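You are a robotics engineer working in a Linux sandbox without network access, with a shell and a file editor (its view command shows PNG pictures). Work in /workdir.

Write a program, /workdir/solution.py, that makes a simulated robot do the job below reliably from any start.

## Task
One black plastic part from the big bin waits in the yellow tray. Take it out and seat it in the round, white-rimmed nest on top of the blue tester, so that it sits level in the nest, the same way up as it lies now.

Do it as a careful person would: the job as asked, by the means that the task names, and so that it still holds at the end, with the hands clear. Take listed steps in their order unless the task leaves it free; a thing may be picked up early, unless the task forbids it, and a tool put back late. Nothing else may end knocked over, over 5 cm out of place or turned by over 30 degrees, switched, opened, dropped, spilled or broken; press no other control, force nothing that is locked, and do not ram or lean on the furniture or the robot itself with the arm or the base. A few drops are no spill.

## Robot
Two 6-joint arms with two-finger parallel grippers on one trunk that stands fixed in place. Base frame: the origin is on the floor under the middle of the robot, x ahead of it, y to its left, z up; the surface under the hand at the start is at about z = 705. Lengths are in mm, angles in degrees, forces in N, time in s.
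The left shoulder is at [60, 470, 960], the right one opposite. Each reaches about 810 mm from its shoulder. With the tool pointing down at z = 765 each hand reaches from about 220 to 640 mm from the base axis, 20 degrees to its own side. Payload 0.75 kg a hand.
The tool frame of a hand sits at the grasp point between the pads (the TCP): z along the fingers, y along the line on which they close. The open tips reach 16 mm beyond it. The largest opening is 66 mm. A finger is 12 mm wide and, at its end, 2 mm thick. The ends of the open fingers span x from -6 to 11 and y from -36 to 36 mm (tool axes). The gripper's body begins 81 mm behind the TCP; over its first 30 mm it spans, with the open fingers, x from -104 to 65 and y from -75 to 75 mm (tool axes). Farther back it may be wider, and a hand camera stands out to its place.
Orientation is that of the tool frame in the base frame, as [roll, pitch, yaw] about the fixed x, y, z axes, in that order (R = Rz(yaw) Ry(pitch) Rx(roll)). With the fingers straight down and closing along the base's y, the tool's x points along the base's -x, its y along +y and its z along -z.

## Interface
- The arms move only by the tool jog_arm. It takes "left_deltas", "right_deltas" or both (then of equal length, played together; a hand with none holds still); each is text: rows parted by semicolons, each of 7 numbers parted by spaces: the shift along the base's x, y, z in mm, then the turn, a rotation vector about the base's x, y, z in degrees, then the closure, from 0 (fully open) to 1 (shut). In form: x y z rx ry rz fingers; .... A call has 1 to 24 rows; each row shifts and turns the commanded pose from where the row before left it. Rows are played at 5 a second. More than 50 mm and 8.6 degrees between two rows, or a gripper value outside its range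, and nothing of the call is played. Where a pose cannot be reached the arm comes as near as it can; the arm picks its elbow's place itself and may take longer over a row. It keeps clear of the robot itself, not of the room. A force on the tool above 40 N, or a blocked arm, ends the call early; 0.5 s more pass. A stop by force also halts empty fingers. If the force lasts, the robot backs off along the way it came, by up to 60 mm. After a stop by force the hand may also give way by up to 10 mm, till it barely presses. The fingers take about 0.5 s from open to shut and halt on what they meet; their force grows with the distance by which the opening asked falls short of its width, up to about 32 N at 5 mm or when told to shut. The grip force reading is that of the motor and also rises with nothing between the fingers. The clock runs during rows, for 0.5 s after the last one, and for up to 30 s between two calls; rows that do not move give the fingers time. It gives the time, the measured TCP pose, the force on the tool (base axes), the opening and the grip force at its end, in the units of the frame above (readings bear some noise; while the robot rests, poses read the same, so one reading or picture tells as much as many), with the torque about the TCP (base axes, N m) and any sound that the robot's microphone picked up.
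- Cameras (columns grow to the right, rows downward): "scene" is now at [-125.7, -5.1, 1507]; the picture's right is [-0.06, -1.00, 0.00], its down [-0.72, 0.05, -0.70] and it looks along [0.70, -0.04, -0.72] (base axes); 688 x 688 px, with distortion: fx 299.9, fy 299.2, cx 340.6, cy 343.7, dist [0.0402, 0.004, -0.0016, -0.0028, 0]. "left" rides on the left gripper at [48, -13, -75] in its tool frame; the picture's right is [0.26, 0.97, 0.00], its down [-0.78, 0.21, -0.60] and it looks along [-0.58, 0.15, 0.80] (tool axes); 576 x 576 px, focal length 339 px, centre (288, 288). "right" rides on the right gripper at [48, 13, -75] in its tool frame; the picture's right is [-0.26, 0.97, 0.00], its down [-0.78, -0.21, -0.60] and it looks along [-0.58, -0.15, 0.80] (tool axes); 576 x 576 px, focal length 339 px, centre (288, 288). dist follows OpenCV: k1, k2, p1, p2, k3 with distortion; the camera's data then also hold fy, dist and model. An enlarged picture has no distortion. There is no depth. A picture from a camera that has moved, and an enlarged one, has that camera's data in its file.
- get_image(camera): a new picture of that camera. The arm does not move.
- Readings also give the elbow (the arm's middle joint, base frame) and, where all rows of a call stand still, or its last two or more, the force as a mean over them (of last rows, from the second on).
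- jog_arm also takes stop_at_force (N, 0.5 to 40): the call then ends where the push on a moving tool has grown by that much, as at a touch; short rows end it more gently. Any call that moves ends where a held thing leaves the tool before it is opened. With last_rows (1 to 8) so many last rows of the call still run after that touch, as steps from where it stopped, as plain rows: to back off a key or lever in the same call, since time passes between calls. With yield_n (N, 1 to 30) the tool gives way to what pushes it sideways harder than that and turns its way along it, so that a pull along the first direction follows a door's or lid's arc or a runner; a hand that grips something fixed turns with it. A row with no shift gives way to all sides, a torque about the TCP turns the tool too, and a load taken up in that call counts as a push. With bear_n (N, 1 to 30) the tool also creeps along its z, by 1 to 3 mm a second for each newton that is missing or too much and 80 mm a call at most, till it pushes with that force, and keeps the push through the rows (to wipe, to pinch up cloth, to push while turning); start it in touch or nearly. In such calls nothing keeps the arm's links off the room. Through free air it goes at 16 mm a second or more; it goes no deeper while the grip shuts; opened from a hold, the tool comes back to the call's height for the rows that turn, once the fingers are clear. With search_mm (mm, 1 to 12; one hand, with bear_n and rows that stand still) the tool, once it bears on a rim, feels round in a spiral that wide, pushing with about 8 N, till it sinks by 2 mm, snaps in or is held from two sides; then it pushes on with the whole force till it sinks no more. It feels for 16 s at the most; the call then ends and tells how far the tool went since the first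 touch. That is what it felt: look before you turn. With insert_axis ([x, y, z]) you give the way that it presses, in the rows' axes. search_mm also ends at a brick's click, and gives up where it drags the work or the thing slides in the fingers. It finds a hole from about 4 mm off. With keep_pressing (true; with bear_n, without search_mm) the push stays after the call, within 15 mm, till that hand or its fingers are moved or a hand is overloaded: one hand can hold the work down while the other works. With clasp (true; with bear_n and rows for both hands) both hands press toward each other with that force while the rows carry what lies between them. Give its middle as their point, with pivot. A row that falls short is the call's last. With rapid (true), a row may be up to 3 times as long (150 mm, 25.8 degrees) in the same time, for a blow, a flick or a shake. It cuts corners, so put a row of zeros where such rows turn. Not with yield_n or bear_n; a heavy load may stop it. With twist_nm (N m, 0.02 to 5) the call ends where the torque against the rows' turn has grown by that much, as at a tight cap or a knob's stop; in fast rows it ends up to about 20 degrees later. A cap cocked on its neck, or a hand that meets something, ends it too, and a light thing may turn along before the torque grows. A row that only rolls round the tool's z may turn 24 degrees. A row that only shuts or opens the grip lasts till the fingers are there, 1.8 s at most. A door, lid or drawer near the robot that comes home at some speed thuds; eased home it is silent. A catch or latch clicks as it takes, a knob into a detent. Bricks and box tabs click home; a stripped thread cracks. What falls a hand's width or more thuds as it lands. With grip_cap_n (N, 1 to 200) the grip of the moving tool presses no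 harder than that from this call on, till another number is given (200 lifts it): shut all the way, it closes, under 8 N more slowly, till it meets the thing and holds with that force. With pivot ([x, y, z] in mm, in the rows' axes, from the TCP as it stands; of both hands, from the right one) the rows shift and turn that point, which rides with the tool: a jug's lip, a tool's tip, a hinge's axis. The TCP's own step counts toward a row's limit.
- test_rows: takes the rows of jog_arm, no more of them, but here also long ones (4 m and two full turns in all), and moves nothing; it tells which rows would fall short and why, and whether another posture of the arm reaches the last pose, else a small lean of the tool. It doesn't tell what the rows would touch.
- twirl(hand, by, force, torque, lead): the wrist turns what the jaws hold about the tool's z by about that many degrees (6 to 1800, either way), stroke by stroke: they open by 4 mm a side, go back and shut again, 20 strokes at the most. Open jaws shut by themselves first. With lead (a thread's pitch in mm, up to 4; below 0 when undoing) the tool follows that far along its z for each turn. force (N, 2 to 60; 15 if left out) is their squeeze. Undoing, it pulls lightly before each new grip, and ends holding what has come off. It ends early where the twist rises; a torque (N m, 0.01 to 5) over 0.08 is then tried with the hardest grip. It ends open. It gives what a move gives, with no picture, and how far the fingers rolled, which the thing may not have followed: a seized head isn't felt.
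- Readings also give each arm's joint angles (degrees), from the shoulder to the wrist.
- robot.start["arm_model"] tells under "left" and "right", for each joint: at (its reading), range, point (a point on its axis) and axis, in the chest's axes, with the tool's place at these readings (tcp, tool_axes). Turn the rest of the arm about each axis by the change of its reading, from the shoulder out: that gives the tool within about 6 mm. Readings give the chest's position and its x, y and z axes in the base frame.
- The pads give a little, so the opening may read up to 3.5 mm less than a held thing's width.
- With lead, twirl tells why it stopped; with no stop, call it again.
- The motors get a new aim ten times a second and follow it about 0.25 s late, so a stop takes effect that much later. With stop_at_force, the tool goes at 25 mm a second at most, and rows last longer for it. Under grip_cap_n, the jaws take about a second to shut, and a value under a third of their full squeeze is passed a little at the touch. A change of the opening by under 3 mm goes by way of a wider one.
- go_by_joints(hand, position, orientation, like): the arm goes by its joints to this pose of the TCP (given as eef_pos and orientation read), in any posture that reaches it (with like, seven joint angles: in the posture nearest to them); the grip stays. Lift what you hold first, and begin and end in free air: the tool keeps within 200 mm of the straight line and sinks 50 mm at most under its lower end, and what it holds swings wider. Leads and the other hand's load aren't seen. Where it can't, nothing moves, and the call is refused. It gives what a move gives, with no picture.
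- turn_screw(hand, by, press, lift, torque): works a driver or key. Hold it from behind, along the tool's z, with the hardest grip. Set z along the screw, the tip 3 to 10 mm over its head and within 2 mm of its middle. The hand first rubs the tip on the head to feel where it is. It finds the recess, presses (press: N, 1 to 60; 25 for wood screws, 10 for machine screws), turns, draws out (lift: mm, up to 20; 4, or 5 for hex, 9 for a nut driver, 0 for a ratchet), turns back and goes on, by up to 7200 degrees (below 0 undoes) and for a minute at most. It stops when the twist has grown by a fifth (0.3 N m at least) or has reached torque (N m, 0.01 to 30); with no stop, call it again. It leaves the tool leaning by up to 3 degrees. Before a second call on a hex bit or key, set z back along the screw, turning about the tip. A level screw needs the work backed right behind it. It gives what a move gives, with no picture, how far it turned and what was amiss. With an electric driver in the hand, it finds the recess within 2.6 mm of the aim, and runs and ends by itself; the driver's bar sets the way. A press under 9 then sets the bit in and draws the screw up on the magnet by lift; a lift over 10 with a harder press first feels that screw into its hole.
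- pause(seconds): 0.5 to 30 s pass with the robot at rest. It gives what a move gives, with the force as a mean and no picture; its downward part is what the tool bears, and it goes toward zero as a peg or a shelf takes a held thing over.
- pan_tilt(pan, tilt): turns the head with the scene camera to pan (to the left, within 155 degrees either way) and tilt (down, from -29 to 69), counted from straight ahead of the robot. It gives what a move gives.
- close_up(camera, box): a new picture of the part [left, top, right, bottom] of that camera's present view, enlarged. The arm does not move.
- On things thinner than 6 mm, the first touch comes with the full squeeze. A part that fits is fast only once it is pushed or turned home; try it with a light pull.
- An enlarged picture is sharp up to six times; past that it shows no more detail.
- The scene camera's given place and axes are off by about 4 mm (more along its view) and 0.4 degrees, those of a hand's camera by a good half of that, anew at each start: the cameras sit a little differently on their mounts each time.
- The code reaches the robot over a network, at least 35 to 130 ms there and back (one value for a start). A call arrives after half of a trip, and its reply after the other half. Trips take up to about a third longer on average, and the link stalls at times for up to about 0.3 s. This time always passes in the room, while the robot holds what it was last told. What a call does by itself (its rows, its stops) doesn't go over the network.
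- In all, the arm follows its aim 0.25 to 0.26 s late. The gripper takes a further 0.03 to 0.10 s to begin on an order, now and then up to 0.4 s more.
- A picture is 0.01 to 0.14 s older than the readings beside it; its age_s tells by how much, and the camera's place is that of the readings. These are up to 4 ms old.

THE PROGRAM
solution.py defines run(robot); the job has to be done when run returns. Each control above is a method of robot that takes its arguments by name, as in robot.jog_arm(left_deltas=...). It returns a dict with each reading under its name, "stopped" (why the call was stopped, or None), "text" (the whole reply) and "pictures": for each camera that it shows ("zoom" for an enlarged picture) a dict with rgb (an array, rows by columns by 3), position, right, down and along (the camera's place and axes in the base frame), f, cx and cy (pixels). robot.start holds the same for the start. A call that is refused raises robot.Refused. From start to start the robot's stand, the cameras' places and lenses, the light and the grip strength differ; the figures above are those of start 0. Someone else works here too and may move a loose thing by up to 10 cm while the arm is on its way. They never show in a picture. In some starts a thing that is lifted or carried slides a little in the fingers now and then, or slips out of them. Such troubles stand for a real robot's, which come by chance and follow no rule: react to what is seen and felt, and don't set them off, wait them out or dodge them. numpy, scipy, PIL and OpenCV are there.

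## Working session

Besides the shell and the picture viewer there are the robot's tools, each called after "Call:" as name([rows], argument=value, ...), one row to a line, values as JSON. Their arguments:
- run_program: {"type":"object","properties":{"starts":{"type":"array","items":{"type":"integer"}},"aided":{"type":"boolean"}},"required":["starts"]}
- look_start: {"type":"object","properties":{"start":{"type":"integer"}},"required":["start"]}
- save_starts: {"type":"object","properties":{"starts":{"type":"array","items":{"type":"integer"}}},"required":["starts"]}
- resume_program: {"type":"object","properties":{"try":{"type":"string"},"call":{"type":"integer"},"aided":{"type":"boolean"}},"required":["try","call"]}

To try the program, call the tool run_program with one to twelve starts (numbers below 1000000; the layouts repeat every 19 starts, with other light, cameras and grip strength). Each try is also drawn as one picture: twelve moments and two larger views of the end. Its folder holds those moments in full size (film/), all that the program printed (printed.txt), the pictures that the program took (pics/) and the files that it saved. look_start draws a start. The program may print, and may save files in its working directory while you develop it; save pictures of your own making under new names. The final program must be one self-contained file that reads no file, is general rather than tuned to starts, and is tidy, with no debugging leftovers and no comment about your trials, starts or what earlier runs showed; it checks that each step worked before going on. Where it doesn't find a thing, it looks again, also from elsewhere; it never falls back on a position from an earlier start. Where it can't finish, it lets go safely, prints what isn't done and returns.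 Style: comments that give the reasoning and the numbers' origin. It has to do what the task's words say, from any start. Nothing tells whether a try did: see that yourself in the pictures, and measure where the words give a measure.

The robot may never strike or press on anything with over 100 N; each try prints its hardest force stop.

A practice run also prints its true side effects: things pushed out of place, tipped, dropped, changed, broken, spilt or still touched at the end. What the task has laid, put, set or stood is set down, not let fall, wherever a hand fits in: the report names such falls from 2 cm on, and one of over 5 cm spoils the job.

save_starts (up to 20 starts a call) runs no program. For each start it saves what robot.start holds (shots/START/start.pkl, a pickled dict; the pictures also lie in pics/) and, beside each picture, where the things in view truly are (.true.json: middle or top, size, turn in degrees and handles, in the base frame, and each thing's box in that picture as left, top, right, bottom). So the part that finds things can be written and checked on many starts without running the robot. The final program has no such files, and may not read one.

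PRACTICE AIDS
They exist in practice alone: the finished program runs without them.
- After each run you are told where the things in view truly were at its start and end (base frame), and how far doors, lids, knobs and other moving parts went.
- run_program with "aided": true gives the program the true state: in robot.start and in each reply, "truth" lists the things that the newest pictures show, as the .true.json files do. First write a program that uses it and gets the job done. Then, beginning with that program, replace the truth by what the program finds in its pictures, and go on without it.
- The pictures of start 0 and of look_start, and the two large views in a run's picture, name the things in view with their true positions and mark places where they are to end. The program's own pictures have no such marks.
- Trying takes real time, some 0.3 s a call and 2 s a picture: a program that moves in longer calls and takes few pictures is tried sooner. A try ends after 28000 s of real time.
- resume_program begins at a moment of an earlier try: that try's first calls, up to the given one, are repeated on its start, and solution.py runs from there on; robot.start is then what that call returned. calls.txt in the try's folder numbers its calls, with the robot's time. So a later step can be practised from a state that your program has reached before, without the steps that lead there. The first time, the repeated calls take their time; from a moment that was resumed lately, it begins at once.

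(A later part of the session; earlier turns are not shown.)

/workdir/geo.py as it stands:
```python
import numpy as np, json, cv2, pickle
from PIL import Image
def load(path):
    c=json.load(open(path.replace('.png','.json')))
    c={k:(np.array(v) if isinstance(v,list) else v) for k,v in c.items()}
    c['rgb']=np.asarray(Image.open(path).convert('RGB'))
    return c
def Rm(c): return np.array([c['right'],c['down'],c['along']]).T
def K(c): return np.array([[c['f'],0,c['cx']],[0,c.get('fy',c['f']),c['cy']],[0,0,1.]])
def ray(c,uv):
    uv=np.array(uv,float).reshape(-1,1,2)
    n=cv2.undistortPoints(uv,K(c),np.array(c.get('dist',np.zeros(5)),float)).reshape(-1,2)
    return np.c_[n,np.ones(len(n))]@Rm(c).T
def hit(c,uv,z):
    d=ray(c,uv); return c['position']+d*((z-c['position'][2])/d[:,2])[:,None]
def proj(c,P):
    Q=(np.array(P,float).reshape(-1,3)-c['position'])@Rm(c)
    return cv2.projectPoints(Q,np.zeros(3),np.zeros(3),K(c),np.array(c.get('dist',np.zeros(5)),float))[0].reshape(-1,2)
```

View /workdir/pics/m.png

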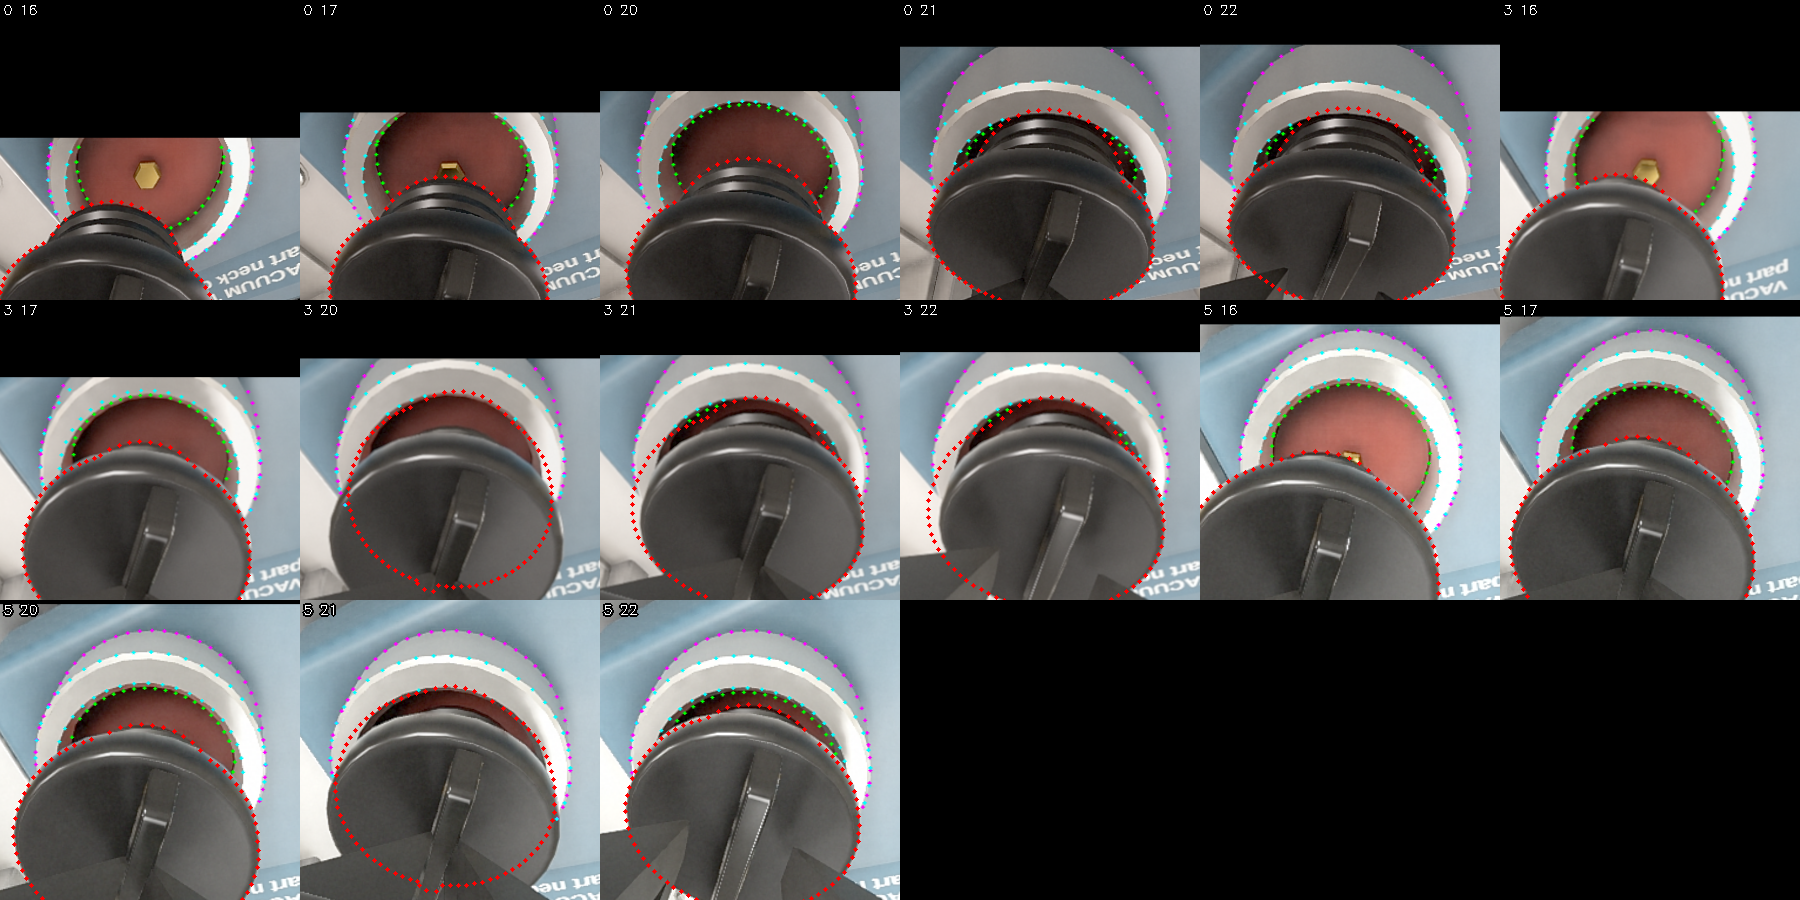

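```bash
cd /workdir; ls; ls src runs; cat src/vis.py
```

```text
dev.py
fitfinger.py
fitpart.py
fitshape.py
geo.py
joints.py
lib0.py
mont.py
mounts.py
pics
runs
shots
solution.py
src
start0
t1.py
runs:
002_start0
003_start0
004_start0
004_start1
004_start2
004_start3
004_start4
004_start5
005_start0
005_start1
005_start2

src:
models.py
vis.py
import cv2
import numpy as np
from scipy.ndimage import gaussian_filter1d
from scipy.spatial.transform import Rotation

UP = np.array([0.0, 0.0, 1.0])


def unit(v):
    return v / np.linalg.norm(v, axis=-1, keepdims=True)


def turn(rotvec):
    return cv2.Rodrigues(np.radians(np.asarray(rotvec, float)))[0]


def rotvec(matrix):
    return Rotation.from_matrix(matrix).as_rotvec(degrees=True)


class Pose:
    def __init__(self, at, axes=None):
        self.at = np.array(at, float)
        self.axes = np.eye(3) if axes is None else np.array(axes, float)

    def place(self, points):
        return np.asarray(points, float) @ self.axes.T + self.at

    def __matmul__(self, other):
        return Pose(self.place(other.at), self.axes @ other.axes)

    def inverse(self):
        return Pose(-self.axes.T @ self.at, self.axes.T)

    def moved(self, shift):
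        return Pose(self.at + shift, self.axes)


def circle(radius, z, count=48):
    a = np.arange(count) * 2 * np.pi / count
    return np.c_[radius * np.cos(a), radius * np.sin(a), np.full(count, float(z))]


def lathe(*profile):
    return np.vstack([circle(r, z) for r, z in profile])


def block(*sections):
    return np.array([[x, y, z] for xs, ys, z in sections for x in xs for y in ys], float)


class View:
    def __init__(self, picture, pose=None):
        rgb = picture["rgb"]
        self.f, self.centre = picture["f"], np.array([picture["cx"], picture["cy"]]) - 0.5
        if picture.get("dist") is not None:
            lens = np.array([[self.f, 0, self.centre[0]], [0, picture["fy"], self.centre[1]], [0, 0, 1]])
            plain = lens.copy()
            plain[1, 1] = self.f
            rgb = cv2.undistort(rgb, lens, np.asarray(picture["dist"], float), None, plain)
        self.size = rgb.shape[0]
        axes = np.array([picture["right"], picture["down"], picture["along"]]).T
        self.pose = pose or Pose(picture["position"], Rotation.from_matrix(axes).as_matrix())
        self.rgb = rgb.astype(np.float32)
        r, g, b = cv2.split(self.rgb)
        total = cv2.GaussianBlur(r + g + b, (0, 0), 3) + 30
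        self.maps = {"light": self.rgb.max(2), "blue": (b - r) / total, "red": (r - g) / total}
        self.covered = []

    def project(self, points):
        p = (np.atleast_2d(points) - self.pose.at) @ self.pose.axes
        return self.f * p[:, :2] / np.maximum(p[:, 2:], 1.0) + self.centre

    def rays(self, pixels):
        flat = (np.atleast_2d(pixels) - self.centre) / self.f
        return np.c_[flat, np.ones(len(flat))] @ self.pose.axes.T

    def on_level(self, pixels, z):
        rays = self.rays(pixels)
        return self.pose.at + rays * ((z - self.pose.at[2]) / rays[:, 2:])

    def scale(self, point):
        return self.f / max((point - self.pose.at) @ self.pose.axes[:, 2], 1.0)

    def shows(self, pixels, margin=3.0):
        seen = ((pixels > margin) & (pixels < self.size - 1 - margin)).all(1)
        for shape in self.covered:
            seen &= shape.distance(pixels) > margin
        return seen


def sample(image, pixels):
    flat = pixels.reshape(len(pixels), -1, 2).astype(np.float32)
    values = cv2.remap(image, flat, None, cv2.INTER_LINEAR, borderMode=cv2.BORDER_REPLICATE)
    return values.reshape(pixels.shape[:-1] + image.shape[2:])


class Shape:
    def __init__(self, view, pose, solid):
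        pixels = view.project(pose.place(solid))
        order = cv2.convexHull(pixels.astype(np.float32), returnPoints=False)[:, 0]
        self.corners, self.pixels = solid[order], pixels[order]
        sides = np.roll(self.pixels, -1, 0) - self.pixels
        self.lengths = np.linalg.norm(sides, axis=1) + 1e-9
        self.normals = sides[:, ::-1] * [1, -1] / self.lengths[:, None]

    def distance(self, pixels):
        return (pixels @ self.normals.T - (self.pixels * self.normals).sum(1)).max(1)

    def rim(self, count):
        ends = np.cumsum(self.lengths)
        along = (np.arange(count) + 0.5) * ends[-1] / count
        side = np.searchsorted(ends, along)
        rest = ((ends[side] - along) / self.lengths[side])[:, None]
        points = rest * self.corners[side] + (1 - rest) * np.roll(self.corners, -1, 0)[side]
        return points, self.normals[side]


def outline(view, pose, solids, counts):
    shapes = [Shape(view, pose, solid) for solid in solids]
    points, normals = [], []
    for shape, count in zip(shapes, counts):
        p, n = shape.rim(count)
        pixels = view.project(pose.place(p))
        free = np.ones(count, bool)
        for other in shapes:
            if other is not shape:
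                free &= other.distance(pixels) > 0.5
        points.append(p[free])
        normals.append(n[free])
    return np.vstack(points), np.vstack(normals)


def snap(view, kind, pixels, normals, reach, blur):
    """Offsets along the normals of the steps up in a map, and how clear each is (0 to 1)."""
    pitch = blur / 2
    count = int(np.ceil(reach / pitch)) + 4
    steps = np.arange(-count, count + 1) * pitch
    beside = normals[:, None, None, ::-1] * [1, -1] * np.array([-2, -1, 0, 1, 2])[:, None] * blur
    grid = pixels[:, None, None] + steps[:, None, None] * normals[:, None, None] + beside
    profile = sample(view.maps[kind], grid).mean(2)
    slope = gaussian_filter1d(profile, 2, axis=1, order=1, mode="nearest") * 5
    level = gaussian_filter1d(profile, 6, axis=1, mode="nearest") + 15 if kind == "light" else 0.25
    clear = slope / level
    peaks = (slope >= np.roll(slope, 1, 1)) & (slope >= np.roll(slope, -1, 1))
    best = 1 + np.argmax((clear * peaks * np.exp(-0.5 * (steps / (0.6 * reach)) ** 2))[:, 1:-1], 1)
    rows = np.arange(len(pixels))
    before, top, after = (slope[rows, best + i] for i in (-1, 0, 1))
    fine = np.clip(0.5 * (before - after) / np.minimum(before - 2 * top + after, -1e-9), -1, 1)
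    return steps[best] + fine * pitch, np.clip((clear * peaks)[rows, best] / 0.2, 0, 1)


def visible_edges(view, model, pose):
    for kind, points, normals in model(view, pose):
        pixels = view.project(pose.place(points))
        seen = view.shows(pixels)
        if seen.any():
            yield kind, points[seen], pixels[seen], normals[seen]


def fit(view, model, start, prior, loose_at, loose_turn, reaches=(4, 3, 2, 1.5, 1.2)):
    pose = start
    scale = view.scale(start.at)
    blur = max(0.9, 0.3 * scale)
    loose = np.r_[np.ones(3) * loose_at, np.ones(3) * loose_turn]
    agree = 0.0
    for reach in reaches:
        found = []
        for kind, points, pixels, normals in visible_edges(view, model, pose):
            offset, clear = snap(view, kind, pixels, normals, max(2.0, reach * scale), blur)
            found.append((points, pixels + offset[:, None] * normals, normals, clear))
        if not found:
            return pose, 0.0, 0
        points, edges, normals, clear = (np.concatenate(part) for part in zip(*found))
        spread = max(0.5, 0.25 * reach * scale)
        for _ in range(4):
            placed = pose.place(points)
            pixels = view.project(placed)
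            miss = ((edges - pixels) * normals).sum(1)
            depth = (placed - view.pose.at) @ view.pose.axes[:, 2]
            slant = ((pixels - view.centre) * normals).sum(1)
            push = np.c_[view.f * normals, -slant] @ view.pose.axes.T / depth[:, None]
            twist = np.radians(np.cross(placed - pose.at, push))
            jacobian = np.c_[push @ prior.axes, twist @ prior.axes]
            weight = clear / (1 + (miss / spread) ** 2) ** 2 / (3 * spread) ** 2
            drift = np.r_[(pose.at - prior.at) @ prior.axes, rotvec(prior.axes.T @ pose.axes)]
            step = np.linalg.solve(jacobian.T @ (weight[:, None] * jacobian) + np.diag(loose ** -2),
                                   jacobian.T @ (weight * miss) - drift / loose ** 2)
            pose = Pose(pose.at + prior.axes @ step[:3], turn(prior.axes @ step[3:]) @ pose.axes)
        agree = np.mean(clear * (np.abs(miss) < max(1.0, 0.6 * scale)))
    return pose, agree, len(points)


def search(view, model, poses, reach, coarse=2.0):
    """Best shift across the view of any of the poses."""
    scale = view.scale(poses[0].at)
    shrink = min(1.0, 1.0 / (coarse * scale) * 1.5)
    fields = {}
    span = int(np.ceil(reach * scale * shrink))
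    results = []
    for pose in poses:
        total, count = np.zeros((2 * span + 1, 2 * span + 1), np.float32), 0
        for kind, points, normals in model(view, pose):
            if kind not in fields:
                image = cv2.resize(view.maps[kind], None, fx=shrink, fy=shrink, interpolation=cv2.INTER_AREA)
                image = cv2.GaussianBlur(np.log(image + 15) if kind == "light" else image * 4, (0, 0), 1.0)
                field = np.array(np.gradient(image)[::-1])
                field /= np.sqrt((field ** 2).sum(0) + 0.04 ** 2)
                grid = (np.indices(image.shape)[::-1].reshape(2, -1).T + 0.5) / shrink - 0.5
                field *= view.shows(grid).reshape(image.shape)
                fields[kind] = np.pad(field, ((0, 0), (2 * span + 1,) * 2, (2 * span + 1,) * 2)).astype(np.float32)
            field = fields[kind]
            cells = np.round((view.project(pose.place(points)) + 0.5) * shrink - 0.5).astype(int) + span + 1
            for (u, v), normal in zip(cells, normals.astype(np.float32)):
                if 0 <= min(u, v) and max(u, v) + 2 * span < field.shape[1]:
                    patch = field[:, v:v + 2 * span + 1, u:u + 2 * span + 1]
                    facing = np.maximum(normal[0] * patch[0] + normal[1] * patch[1], 0)
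                    total += facing ** 4
            count += len(points)
        v, u = np.unravel_index(np.argmax(total), total.shape)
        pixel = view.project(pose.at)[0] + (np.array([u, v]) - span) / shrink
        at = view.pose.at + view.rays(pixel)[0] * view.f / view.scale(pose.at)
        swing = np.degrees(np.cross(unit(pose.at - view.pose.at), unit(at - view.pose.at)))
        results.append((total[v, u] / max(count, 1), Pose(at, turn(swing) @ pose.axes)))
    return sorted(results, key=lambda result: -result[0])
```

```bash
cd /workdir; cat src/models.py; cat dev.py; cat t1.py
```

```text
BENCH_Z = 705.0
FLANGE = lathe((28.8, 30.7), (30, 29.8), (30, 25.5), (29, 24))
NECK = lathe((21.5, 23), (21.5, 4), (20.2, 0))
RIB = block(((-21.5, 21.5), (-2.5, 2.5), 40), ((-27, 27), (-3.5, 3.5), 30.7))
PART = [FLANGE, NECK, RIB]
FLANGE_TOP = 30.7
MIDDLE = np.array([0.0, 0.0, 27.0])

NEST_DEPTH = 13.8
NEST_ABOVE_BENCH = 43.0
RING = lathe((33.1, NEST_DEPTH), (34.1, 12.8), (34.1, -1.5))
RING_TOP = lathe((33.1, NEST_DEPTH), (34.1, 12.8))
RING_MOUTH, RING_THROAT, NEST_FLOOR = circle(27.9, NEST_DEPTH), circle(26, 11.9), circle(26, 0)

FINGER = np.vstack([block(((-1.8, 8.1), (0.1, 2.0), 16)), block(((-16.5, 16.9), (4.2,), -24)),
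                    block(((-13.0, 15.9), (20.5,), -24))])
FINGER_ROOT = block(((-16, 28), (0, 27), -42), ((-16, 28), (0, 30), -62))
FULL_GAP = 66.0


def both_fingers(solid, gap):
    return [(solid + [0, gap / 2, 0]) * [1, side, 1] for side in (-1, 1)]


def part_edges(view, pose):
    return [("light", *outline(view, pose, PART, (80, 50, 40)))]


def nest_edges(view, pose):
    ring, ring_normals = Shape(view, pose, RING).rim(60)
    top, top_normals = Shape(view, pose, RING_TOP).rim(40)
    mouth, mouth_normals = Shape(view, pose, RING_MOUTH).rim(40)
    red, red_normals = [], []
    floor, throat = Shape(view, pose, NEST_FLOOR), Shape(view, pose, RING_THROAT)
    for shape, other in ((floor, throat), (throat, floor)):
        points, normals = shape.rim(50)
        inside = other.distance(view.project(pose.place(points))) < 0
        red.append(points[inside])
        red_normals.append(-normals[inside])
    return [("blue", ring, ring_normals),
            ("light", np.vstack([top, mouth]), np.vstack([-top_normals, mouth_normals])),
            ("red", np.vstack(red), np.vstack(red_normals))]


def finger_edges(gap):
    def edges(view, pose):
        points, normals = outline(view, pose, both_fingers(FINGER, gap), (120, 120))
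        near_tip = points[:, 2] > -14
        return [("light", points[near_tip], normals[near_tip])]
    return edges


def rib_turn(view, pose):
    angles = np.radians(np.arange(-90, 90, 1.5))
    along, across = np.meshgrid(np.arange(-17, 17.1, 1.0), np.arange(-9, 9.1, 0.4))
    scores = []
    for a in angles:
        local = np.stack([along * np.cos(a) - across * np.sin(a), along * np.sin(a) + across * np.cos(a),
                          np.full(along.shape, 37.0)], -1)
        pixels = view.project(pose.place(local.reshape(-1, 3))).reshape(along.shape + (2,))
        shade = np.log(sample(view.maps["light"], pixels) + 10)
        slope = gaussian_filter1d(shade, 1.2, axis=0, order=1)
        scores.append((np.median(slope, 1) ** 2).sum())
    scores = gaussian_filter1d(np.array(scores), 1.0, mode="wrap")
    best = np.argmax(scores)
    return np.degrees(angles[best]), scores[best] / np.median(scores)


def with_rib(view, pose):
    angle, clear = rib_turn(view, pose)
    return Pose(pose.at, pose.axes @ turn([0, 0, angle])), clear


def tilt(pose):
    return np.degrees(np.arccos(np.clip(pose.axes[2, 2], -1, 1)))


def locate(view, edges, guess, reach, loose_turn, depths=(0,)):
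    ray = unit(guess.at - view.pose.at)
    _, start = search(view, edges, [guess.moved(ray * d) for d in depths], reach)[0]
    return fit(view, edges, start, guess, max(reach, 3), loose_turn)


MAP_PITCH = 2.0
MAP_X, MAP_Y = np.meshgrid(np.arange(100, 760, MAP_PITCH), np.arange(-600, 600, MAP_PITCH), indexing="ij")


def plan_view(view, z):
    pixels = view.project(np.c_[MAP_X.ravel(), MAP_Y.ravel(), np.full(MAP_X.size, z)])
    seen = view.shows(pixels).reshape(MAP_X.shape)
    rgb = sample(view.rgb, pixels.reshape(MAP_X.shape + (2,))) + 4
    light = rgb.max(2)
    bench = seen & (light > np.median(light[seen]))
    rgb = rgb / np.median((rgb / rgb.mean(2, keepdims=True))[bench], axis=0)
    return rgb, seen


def band_mean(image, inner, outer):
    steps = np.arange(-(outer // MAP_PITCH), outer // MAP_PITCH + 1) * MAP_PITCH
    radius = np.hypot(*np.meshgrid(steps, steps))
    kernel = ((radius >= inner) & (radius <= outer)).astype(np.float32)
    return cv2.filter2D(image.astype(np.float32), -1, kernel / kernel.sum())


def peaks(score, least, z, count):
    score, found = score.copy(), []
    while len(found) < count and score.max() > least:
        cell = np.unravel_index(np.argmax(score), score.shape)
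        found.append(np.array([MAP_X[cell], MAP_Y[cell], z]))
        score[np.hypot(MAP_X - MAP_X[cell], MAP_Y - MAP_Y[cell]) < 50] = -np.inf
    return found


def nest_candidates(view):
    z = BENCH_Z + NEST_ABOVE_BENCH
    rgb, seen = plan_view(view, z)
    r, g, b = cv2.split(rgb / rgb.sum(2, keepdims=True))
    score = np.minimum(band_mean(r - g, 0, 16), 2 * band_mean(b - r, 44, 52))
    return peaks(score * seen, 0.04, z, 3)


def part_candidates(view, allowed, count=4):
    z = BENCH_Z + 28
    rgb, seen = plan_view(view, z)
    light = np.log(rgb.max(2))
    around = np.array([np.roll(band_mean(light, 0, 7), np.round(offset[:2] / MAP_PITCH).astype(int), (0, 1))
                       for offset in circle(44, 0, 12)])
    score = np.percentile(around, 30, axis=0) - band_mean(light, 0, 20)
    return peaks(score * (seen & allowed), 0.15, z, count)


def find_tray(view):
    rgb, seen = plan_view(view, BENCH_Z + 35)
    r, g, b = cv2.split(rgb)
    yellow = seen & (g > 1.7 * b) & (r > 1.05 * g) & (r < 1.7 * g)
    blobs, _ = cv2.findContours(cv2.morphologyEx(yellow.astype(np.uint8), cv2.MORPH_OPEN, np.ones((3, 3))),
                                cv2.RETR_EXTERNAL, cv2.CHAIN_APPROX_NONE)
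    if not blobs:
        return None
    cells = max(blobs, key=cv2.contourArea)[:, 0]
    points = np.c_[MAP_X[cells[:, 1], cells[:, 0]], MAP_Y[cells[:, 1], cells[:, 0]]].astype(np.float32)
    centre, size, angle = cv2.minAreaRect(points)
    if min(size) < 70 or max(size) > 230:
        return None
    axes = turn([0, 0, (angle + 45) % 90 - 45])
    local = points @ axes[:2, :2]
    away = np.sign((centre - view.pose.at[:2]) @ axes[:2, :2])
    middle = (local * away).max(0) * away - 80 * away
    return Pose([*(axes[:2, :2] @ middle), BENCH_Z], axes)
import sys,pickle,json,glob,os
sys.path.insert(0,'/workdir/src')
from vis import *
from PIL import Image
import geo, mont
np.set_printoptions(precision=2,suppress=True,linewidth=200)
def hand_pose(r,h): return Pose(r[h+'_eef_pos'],Rotation.from_euler('xyz',r[h+'_orientation'],degrees=True).as_matrix())
def frames(run):
    """yield (name, picture, last reading, truth) for an exploration run"""
    log=pickle.load(open(run+'/log.pkl','rb'))
    files=sorted(f for f in glob.glob(run+'/pics/*.png') if not os.path.basename(f).startswith('000'))
    last=log[0][3];T={};k=0
    for n,name,kw,r in log:
        if 'left_eef_pos' in r: last=r
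        for t in r.get('truth',[]):
            if t['name']!='black plastic part' or t['centre'][1]>-450: T[t['name']]=t
        if name in('get_image','close_up'):
            yield files[k],geo.load(files[k]),last,dict(T);k+=1
def draw(view,model,pose,size=400,extra=None):
    E=list(visible_edges(view,model,pose))
    allp=np.vstack([view.project(pose.place(p)) for k,p,n in model(view,pose)])
    lo=allp.min(0);hi=allp.max(0);c=(lo+hi)/2;w=(hi-lo).max()*1.25;lo=c-w/2;k=size/w
    im=cv2.warpAffine(view.rgb,np.array([[k,0,-lo[0]*k],[0,k,-lo[1]*k]]),(size,size),flags=cv2.INTER_LINEAR)
    im=(255*(np.clip(im,0,255)/255.)**0.6).astype('uint8')
    for kind,p,px,n in E:
        for q in (px-lo)*k: cv2.circle(im,(int(q[0]*16),int(q[1]*16)),20,{'light':(0,255,255),'blue':(255,0,255),'red':(0,255,0)}.get(kind,(255,255,0)),-1,cv2.LINE_AA,4)
    if extra is not None:
        for q in (view.project(pose.place(extra))-lo)*k: cv2.circle(im,(int(q[0]),int(q[1])),2,(255,0,0),-1)
    return im
def text(im,s):
    cv2.putText(im,s,(3,14),0,0.45,(0,0,0),3);cv2.putText(im,s,(3,14),0,0.45,(255,255,255),1);return im
import dev
from dev import *
exec(open('src/models.py').read())
for i in range(19):
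    st=pickle.load(open(f'shots/{i}/start.pkl','rb'));v=View(st['pictures']['scene'])
    T={t['name']:t for t in json.load(open(f'shots/{i}/pics/000_scene.true.json'))['things']}
    N=nest_candidates(v);tr=find_tray(v)
    P=part_candidates(v,np.hypot(MAP_X-tr.at[0],MAP_Y-tr.at[1])<300)
    print(i,[(n-T['tester nest']['top'])[:2] for n in N],'tray',(tr.at-T['yellow tray']['centre'])[:2],rotvec(tr.axes)[2].round(1),[(p-T['black plastic part']['centre'])[:2] for p in P])
ims=[]
for i in range(6):
    fr=list(frames(f'runs/004_start{i}'));mount=None
    for j,(f,c,r,T) in enumerate(fr):
        if not f.endswith('left.png'): continue
        tp=hand_pose(r,'left');gap=r['left_finger_gap']
        if mount is None:
            v=View(c);m=finger_edges(gap)
            sc,p=search(v,m,[tp.moved(v.pose.axes[:,2]*d) for d in(-5,-2.5,0,2.5,5)],9,1.5)[0]
            p,ag,n=fit(v,m,Pose(p.at,tp.axes),tp,3,0.3,(3,2,1,0.7));mount=p.inverse()@v.pose
        v=View(c,tp@mount);v.covered=[Shape(v,tp,F) for S in(FINGER,FINGER_ROOT) for F in both_fingers(S,gap)]
        P=T['black plastic part'];pp=Pose(np.array(P['centre'])-[0,0,20],turn([0,0,P['yaw']]));N=Pose(T['tester nest']['top'])
        if j<10 or P['tilt']>10 or np.linalg.norm(pp.at-tp.at)>170: continue
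        q,ag,n=locate(v,part_edges,pp,25,4,(-10,0,10));a,cl=rib_turn(v,q)
        s=f'{i} {j} gap {gap:.0f} part in tool {(tp.inverse()@q).at} up {(q.axes[:2,2]*57.3).round(1)} rib {a:.0f} {cl:.0f} ag {ag:.2f} {n}'
        if np.linalg.norm(pp.at-N.at)<60:
            v.covered+=[Shape(v,q,S) for S in PART]
            w,ag,n=locate(v,nest_edges,N,20,4,(-10,0,10));s+=f' | rel {q.at-w.at} true {pp.at-N.at} up {(w.axes[:2,2]*57.3).round(1)} {ag:.2f} {n}'
            if i in(0,3,5) and j<23:
                im=draw(v,lambda v,p:nest_edges(v,p),w,300,extra=(w.inverse()@q).place(part_edges(v,q)[0][1]));ims.append(text(im,f'{i} {j}'))
        if i in(0,3,5): print(s)
mont.mont(ims[:18],'pics/m.png',6,300)
```

```bash
cd /workdir; cat runs/004_start0/solution.py; cat joints.py; cat lib0.py; cat mont.py; cat geo.py
```

```text
import numpy as np, cv2, pickle
from scipy.spatial.transform import Rotation as Rot
np.set_printoptions(precision=1,suppress=True,linewidth=200)
def pose(r,h): return np.array(r[h+'_eef_pos']), Rot.from_euler('xyz',r[h+'_orientation'],degrees=True).as_matrix()
def tool(head,lean,roll=0):
    # head: direction in which the fingers lean (deg from +x)
    R0=np.diag([-1.,1,-1])
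    return Rot.from_euler('z',head,degrees=True).as_matrix()@Rot.from_euler('y',-lean,degrees=True).as_matrix()@R0@Rot.from_euler('z',roll,degrees=True).as_matrix()
class Arm:
    def __init__(s,robot,h):
        s.r=robot;s.h=h;s.p,s.R=pose(robot.start,h);s.g=0;s.last=robot.start
    def go(s,p,R=None,g=None,step=35,hold=1,**kw):
        p=np.array(p,float);R=s.R if R is None else R;g=s.g if g is None else g
        rv=Rot.from_matrix(R@s.R.T).as_rotvec(degrees=True);d=p-s.p
        n=int(max(1,np.ceil(np.linalg.norm(d)/step),np.ceil(np.linalg.norm(rv)/7)))
        rows=[[*(d/n),*(rv/n),g]]*n+[[0]*6+[g]]*hold
        for i in range(0,len(rows),24):
            r=s.r.jog_arm(**{s.h+'_deltas':';'.join(' '.join('%.3f'%x for x in w) for w in rows[i:i+24])},**kw)
        s.p,s.R,s.g,s.last=p,R,g,r
        q,Q=pose(r,s.h)
        print(s.h,'t',r['time_s'],'cmd',p,'err',q-p,'rot',Rot.from_matrix(Q@R.T).as_rotvec(degrees=True),'F',r[s.h+'_force'],'gap',r[s.h+'_finger_gap'],r[s.h+'_grasp_force'],'J',r[s.h+'_joint angles'],r['stopped'],list(r['pictures']))
        return r
def proj(c,P):
    Q=(np.array(P,float).reshape(-1,3)-c['position'])@np.array([c['right'],c['down'],c['along']]).T
    K=np.array([[c['f'],0,c['cx']],[0,c.get('fy',c['f']),c['cy']],[0,0,1.]])
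    return cv2.projectPoints(Q,np.zeros(3),np.zeros(3),K,np.array(c.get('dist',np.zeros(5)),float))[0].reshape(-1,2)
def zoom(robot,cam,P,half):
    c=robot.get_image(camera=cam)['pictures'][cam]
    u=proj(c,P)[0];n=c['rgb'].shape[0]
    u=np.clip(u,half,n-half)
    return robot.close_up(camera=cam,box=[int(u[0]-half),int(u[1]-half),int(u[0]+half),int(u[1]+half)])
class Log:
    def __init__(s,robot): s.r=robot;s.start=robot.start;s.n=0;s.log=[];s.T={};s.Refused=robot.Refused;s.upd(robot.start,'start',{})
    def upd(s,r,name,kw):
        s.log.append((s.n,name,kw,{k:v for k,v in r.items() if k not in('pictures','text')}))
        ps=[t for t in r.get('truth',[]) if t['name']=='black plastic part' and t['centre'][1]>-450]
        for t in r.get('truth',[]):
            if t['name']!='black plastic part': s.T[t['name']]=t
        if ps:
            t=ps[0];o=s.T.get('part')
            if o is None or np.abs(np.array(o['centre'])-t['centre']).max()>0.5 or o['yaw']!=t['yaw'] or o['tilt']!=t['tilt']: print('   TRUTH',s.n,t['centre'],t['yaw'],t['tilt'],'tray',s.T['yellow tray']['centre'],s.T['yellow tray']['yaw'])
            s.T['part']=t
    def __getattr__(s,name):
        def f(**kw):
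            s.n+=1;r=getattr(s.r,name)(**kw);s.upd(r,name,kw);return r
        return f
def run(robot):
    robot=Log(robot)
    try: job(robot)
    finally: pickle.dump(robot.log,open('log.pkl','wb'))
def job(robot):
    T=robot.T
    L=Arm(robot,'left');R=Arm(robot,'right')
    R.go([290,-400,980],tool(17,0))
    L.go([290,330,980],tool(-30,0))
    N=np.array(T['tester nest']['top']);P=np.array(T['part']['centre'])
    zoom(robot,'scene',P,45);zoom(robot,'scene',N,45)
    robot.get_image(camera='right');R.go(R.p,g=0.6,hold=3);robot.get_image(camera='right')
    robot.get_image(camera='left');L.go(L.p,g=0.6,hold=3);robot.get_image(camera='left')
    def plan():
        P=np.array(T['part']['centre']);h=(T['part']['yaw']+150)%180-150
        u=np.array([np.cos(np.radians(h)),np.sin(np.radians(h)),0])
        for lean in range(18,42,2):
            if np.linalg.norm(P+[0,0,30]-tool(h,lean)[:,2]*200-[60,470,960])<580: break
        return P,h,u,lean
    P,h,u,lean=plan()
    L.go([300,120,900],tool(h,lean));robot.get_image(camera='left')
    P,h,u,lean=plan()
    L.go(P+[0,0,120]-u*30,tool(h,lean));robot.get_image(camera='left')
    P,h,u,lean=plan()
    L.go(P+[0,0,60]-u*3,tool(h,lean));robot.get_image(camera='left')
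    P,h,u,lean=plan()
    L.go(P+[0,0,45]-u*3,tool(h,lean));robot.get_image(camera='left')
    r=L.go(P+[0,0,16]-u*3,step=2.5,stop_at_force=6,hold=0);print(r['text'][:300]);robot.get_image(camera='left')
    L.p=pose(r,'left')[0]
    L.go(L.p,g=1,hold=4);robot.get_image(camera='left')
    L.go(L.p+[0,0,65]);robot.get_image(camera='left')
    hn=np.degrees(np.arctan2(N[1]-470,N[0]-60))
    L.go([N[0]-90,N[1],L.p[2]+5],tool(hn,lean),step=25);robot.get_image(camera='left')
    un=np.array([np.cos(np.radians(hn)),np.sin(np.radians(hn)),0])
    L.go(N-3*un+[0,0,80],step=25);robot.get_image(camera='left')
    d=N-T['part']['centre'];d[2]=0
    if np.linalg.norm(d)<20:
        L.go(L.p+d+[0,0,-20]);robot.get_image(camera='left');zoom(robot,'scene',N,45)
        d=N-T['part']['centre'];d[2]=0
        L.go(L.p+d+[0,0,-5]);robot.get_image(camera='left')
        r=L.go(L.p+[0,0,-35],step=2.5,stop_at_force=6,hold=0);robot.get_image(camera='left')
        L.p=pose(r,'left')[0]
    L.go(L.p,g=0.6,hold=3);robot.get_image(camera='left')
    L.go(L.p+[0,0,70]);robot.get_image(camera='left')
    L.go([290,330,980]);zoom(robot,'scene',N,45)
from dev import *
from scipy.optimize import least_squares
def fk(m,chest,q):
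    P=Pose(m['tcp'],np.array(m['tool_axes']).T)
    for j in range(6,-1,-1):
        R=turn(np.array(m['axis'][j])*(q[j]-m['at'][j]));c=np.array(m['point'][j])
        P=Pose(c-R@c,R)@P
    return P.moved(chest)
import re
for i in (0,3):
    log=pickle.load(open(f'runs/004_start{i}/log.pkl','rb'));st=log[0][3];m=st['arm_model']['left']
    cmd=hand_pose(st,'left');qp=np.array(st['left_joint angles'])
    for n,name,kw,r in log:
        if name=='jog_arm' and 'left_deltas' in kw:
            for row in kw['left_deltas'].split(';'):
                w=np.array(row.split(),float);cmd=Pose(cmd.at+w[:3],turn(w[3:6])@cmd.axes)
            q=np.array(r['left_joint angles']);P=hand_pose(r,'left');F=fk(m,st['chest position'],q)
            if r['stopped']: cmd=P
            def res(d):
                G=fk(m,st['chest position'],q+np.insert(d,2,0))
                return np.r_[G.at-F.at-(cmd.at-P.at),3*rotvec(G.axes@F.axes.T@P.axes@cmd.axes.T)]
            d=least_squares(res,np.zeros(6)).x
            print(n,'fkerr',np.round(F.at-P.at,1),'moved',np.delete(q-qp,2).round(1),'cmd-q',d,'STOP' if r['stopped'] else '');qp=q
import numpy as np, cv2, pickle
from scipy.spatial.transform import Rotation as Rot
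np.set_printoptions(precision=1,suppress=True,linewidth=200)
def pose(r,h): return np.array(r[h+'_eef_pos']), Rot.from_euler('xyz',r[h+'_orientation'],degrees=True).as_matrix()
def tool(head,lean,roll=0):
    # head: direction in which the fingers lean (deg from +x)
    R0=np.diag([-1.,1,-1])
    return Rot.from_euler('z',head,degrees=True).as_matrix()@Rot.from_euler('y',-lean,degrees=True).as_matrix()@R0@Rot.from_euler('z',roll,degrees=True).as_matrix()
class Arm:
    def __init__(s,robot,h):
        s.r=robot;s.h=h;s.p,s.R=pose(robot.start,h);s.g=0;s.last=robot.start
    def go(s,p,R=None,g=None,step=35,hold=1,**kw):
        p=np.array(p,float);R=s.R if R is None else R;g=s.g if g is None else g
        rv=Rot.from_matrix(R@s.R.T).as_rotvec(degrees=True);d=p-s.p
        n=int(max(1,np.ceil(np.linalg.norm(d)/step),np.ceil(np.linalg.norm(rv)/7)))
        rows=[[*(d/n),*(rv/n),g]]*n+[[0]*6+[g]]*hold
        for i in range(0,len(rows),24):
            r=s.r.jog_arm(**{s.h+'_deltas':';'.join(' '.join('%.3f'%x for x in w) for w in rows[i:i+24])},**kw)
        s.p,s.R,s.g,s.last=p,R,g,r
        q,Q=pose(r,s.h)
        print(s.h,'t',r['time_s'],'cmd',p,'err',q-p,'rot',Rot.from_matrix(Q@R.T).as_rotvec(degrees=True),'F',r[s.h+'_force'],'gap',r[s.h+'_finger_gap'],r[s.h+'_grasp_force'],'J',r[s.h+'_joint angles'],r['stopped'],list(r['pictures']))
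        return r
def proj(c,P):
    Q=(np.array(P,float).reshape(-1,3)-c['position'])@np.array([c['right'],c['down'],c['along']]).T
    K=np.array([[c['f'],0,c['cx']],[0,c.get('fy',c['f']),c['cy']],[0,0,1.]])
    return cv2.projectPoints(Q,np.zeros(3),np.zeros(3),K,np.array(c.get('dist',np.zeros(5)),float))[0].reshape(-1,2)
def zoom(robot,cam,P,half):
    c=robot.get_image(camera=cam)['pictures'][cam]
    u=proj(c,P)[0];n=c['rgb'].shape[0]
    u=np.clip(u,half,n-half)
    return robot.close_up(camera=cam,box=[int(u[0]-half),int(u[1]-half),int(u[0]+half),int(u[1]+half)])
import sys
from PIL import Image
import numpy as np
def mont(files,out,cols=3,size=500,gamma=1.0):
    rows=(len(files)+cols-1)//cols
    M=Image.new('RGB',(size*cols,size*rows))
    for j,f in enumerate(files):
        im=Image.open(f).convert('RGB') if isinstance(f,str) else Image.fromarray(f)
        im=im.resize((size,int(size*im.size[1]/im.size[0])),Image.LANCZOS)
        if gamma!=1: im=Image.fromarray((255*(np.asarray(im)/255.)**gamma).astype('uint8'))
        M.paste(im,((j%cols)*size,(j//cols)*size))
    M.save(out)
if __name__=='__main__':
    mont(sys.argv[5:],sys.argv[1],int(sys.argv[2]),int(sys.argv[3]),float(sys.argv[4]))
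import numpy as np, json, cv2, pickle
from PIL import Image
def load(path):
    c=json.load(open(path.replace('.png','.json')))
    c={k:(np.array(v) if isinstance(v,list) else v) for k,v in c.items()}
    c['rgb']=np.asarray(Image.open(path).convert('RGB'))
    return c
def Rm(c): return np.array([c['right'],c['down'],c['along']]).T
def K(c): return np.array([[c['f'],0,c['cx']],[0,c.get('fy',c['f']),c['cy']],[0,0,1.]])
def ray(c,uv):
    uv=np.array(uv,float).reshape(-1,1,2)
    n=cv2.undistortPoints(uv,K(c),np.array(c.get('dist',np.zeros(5)),float)).reshape(-1,2)
    return np.c_[n,np.ones(len(n))]@Rm(c).T
def hit(c,uv,z):
    d=ray(c,uv); return c['position']+d*((z-c['position'][2])/d[:,2])[:,None]
def proj(c,P):
    Q=(np.array(P,float).reshape(-1,3)-c['position'])@Rm(c)
    return cv2.projectPoints(Q,np.zeros(3),np.zeros(3),K(c),np.array(c.get('dist',np.zeros(5)),float))[0].reshape(-1,2)
```

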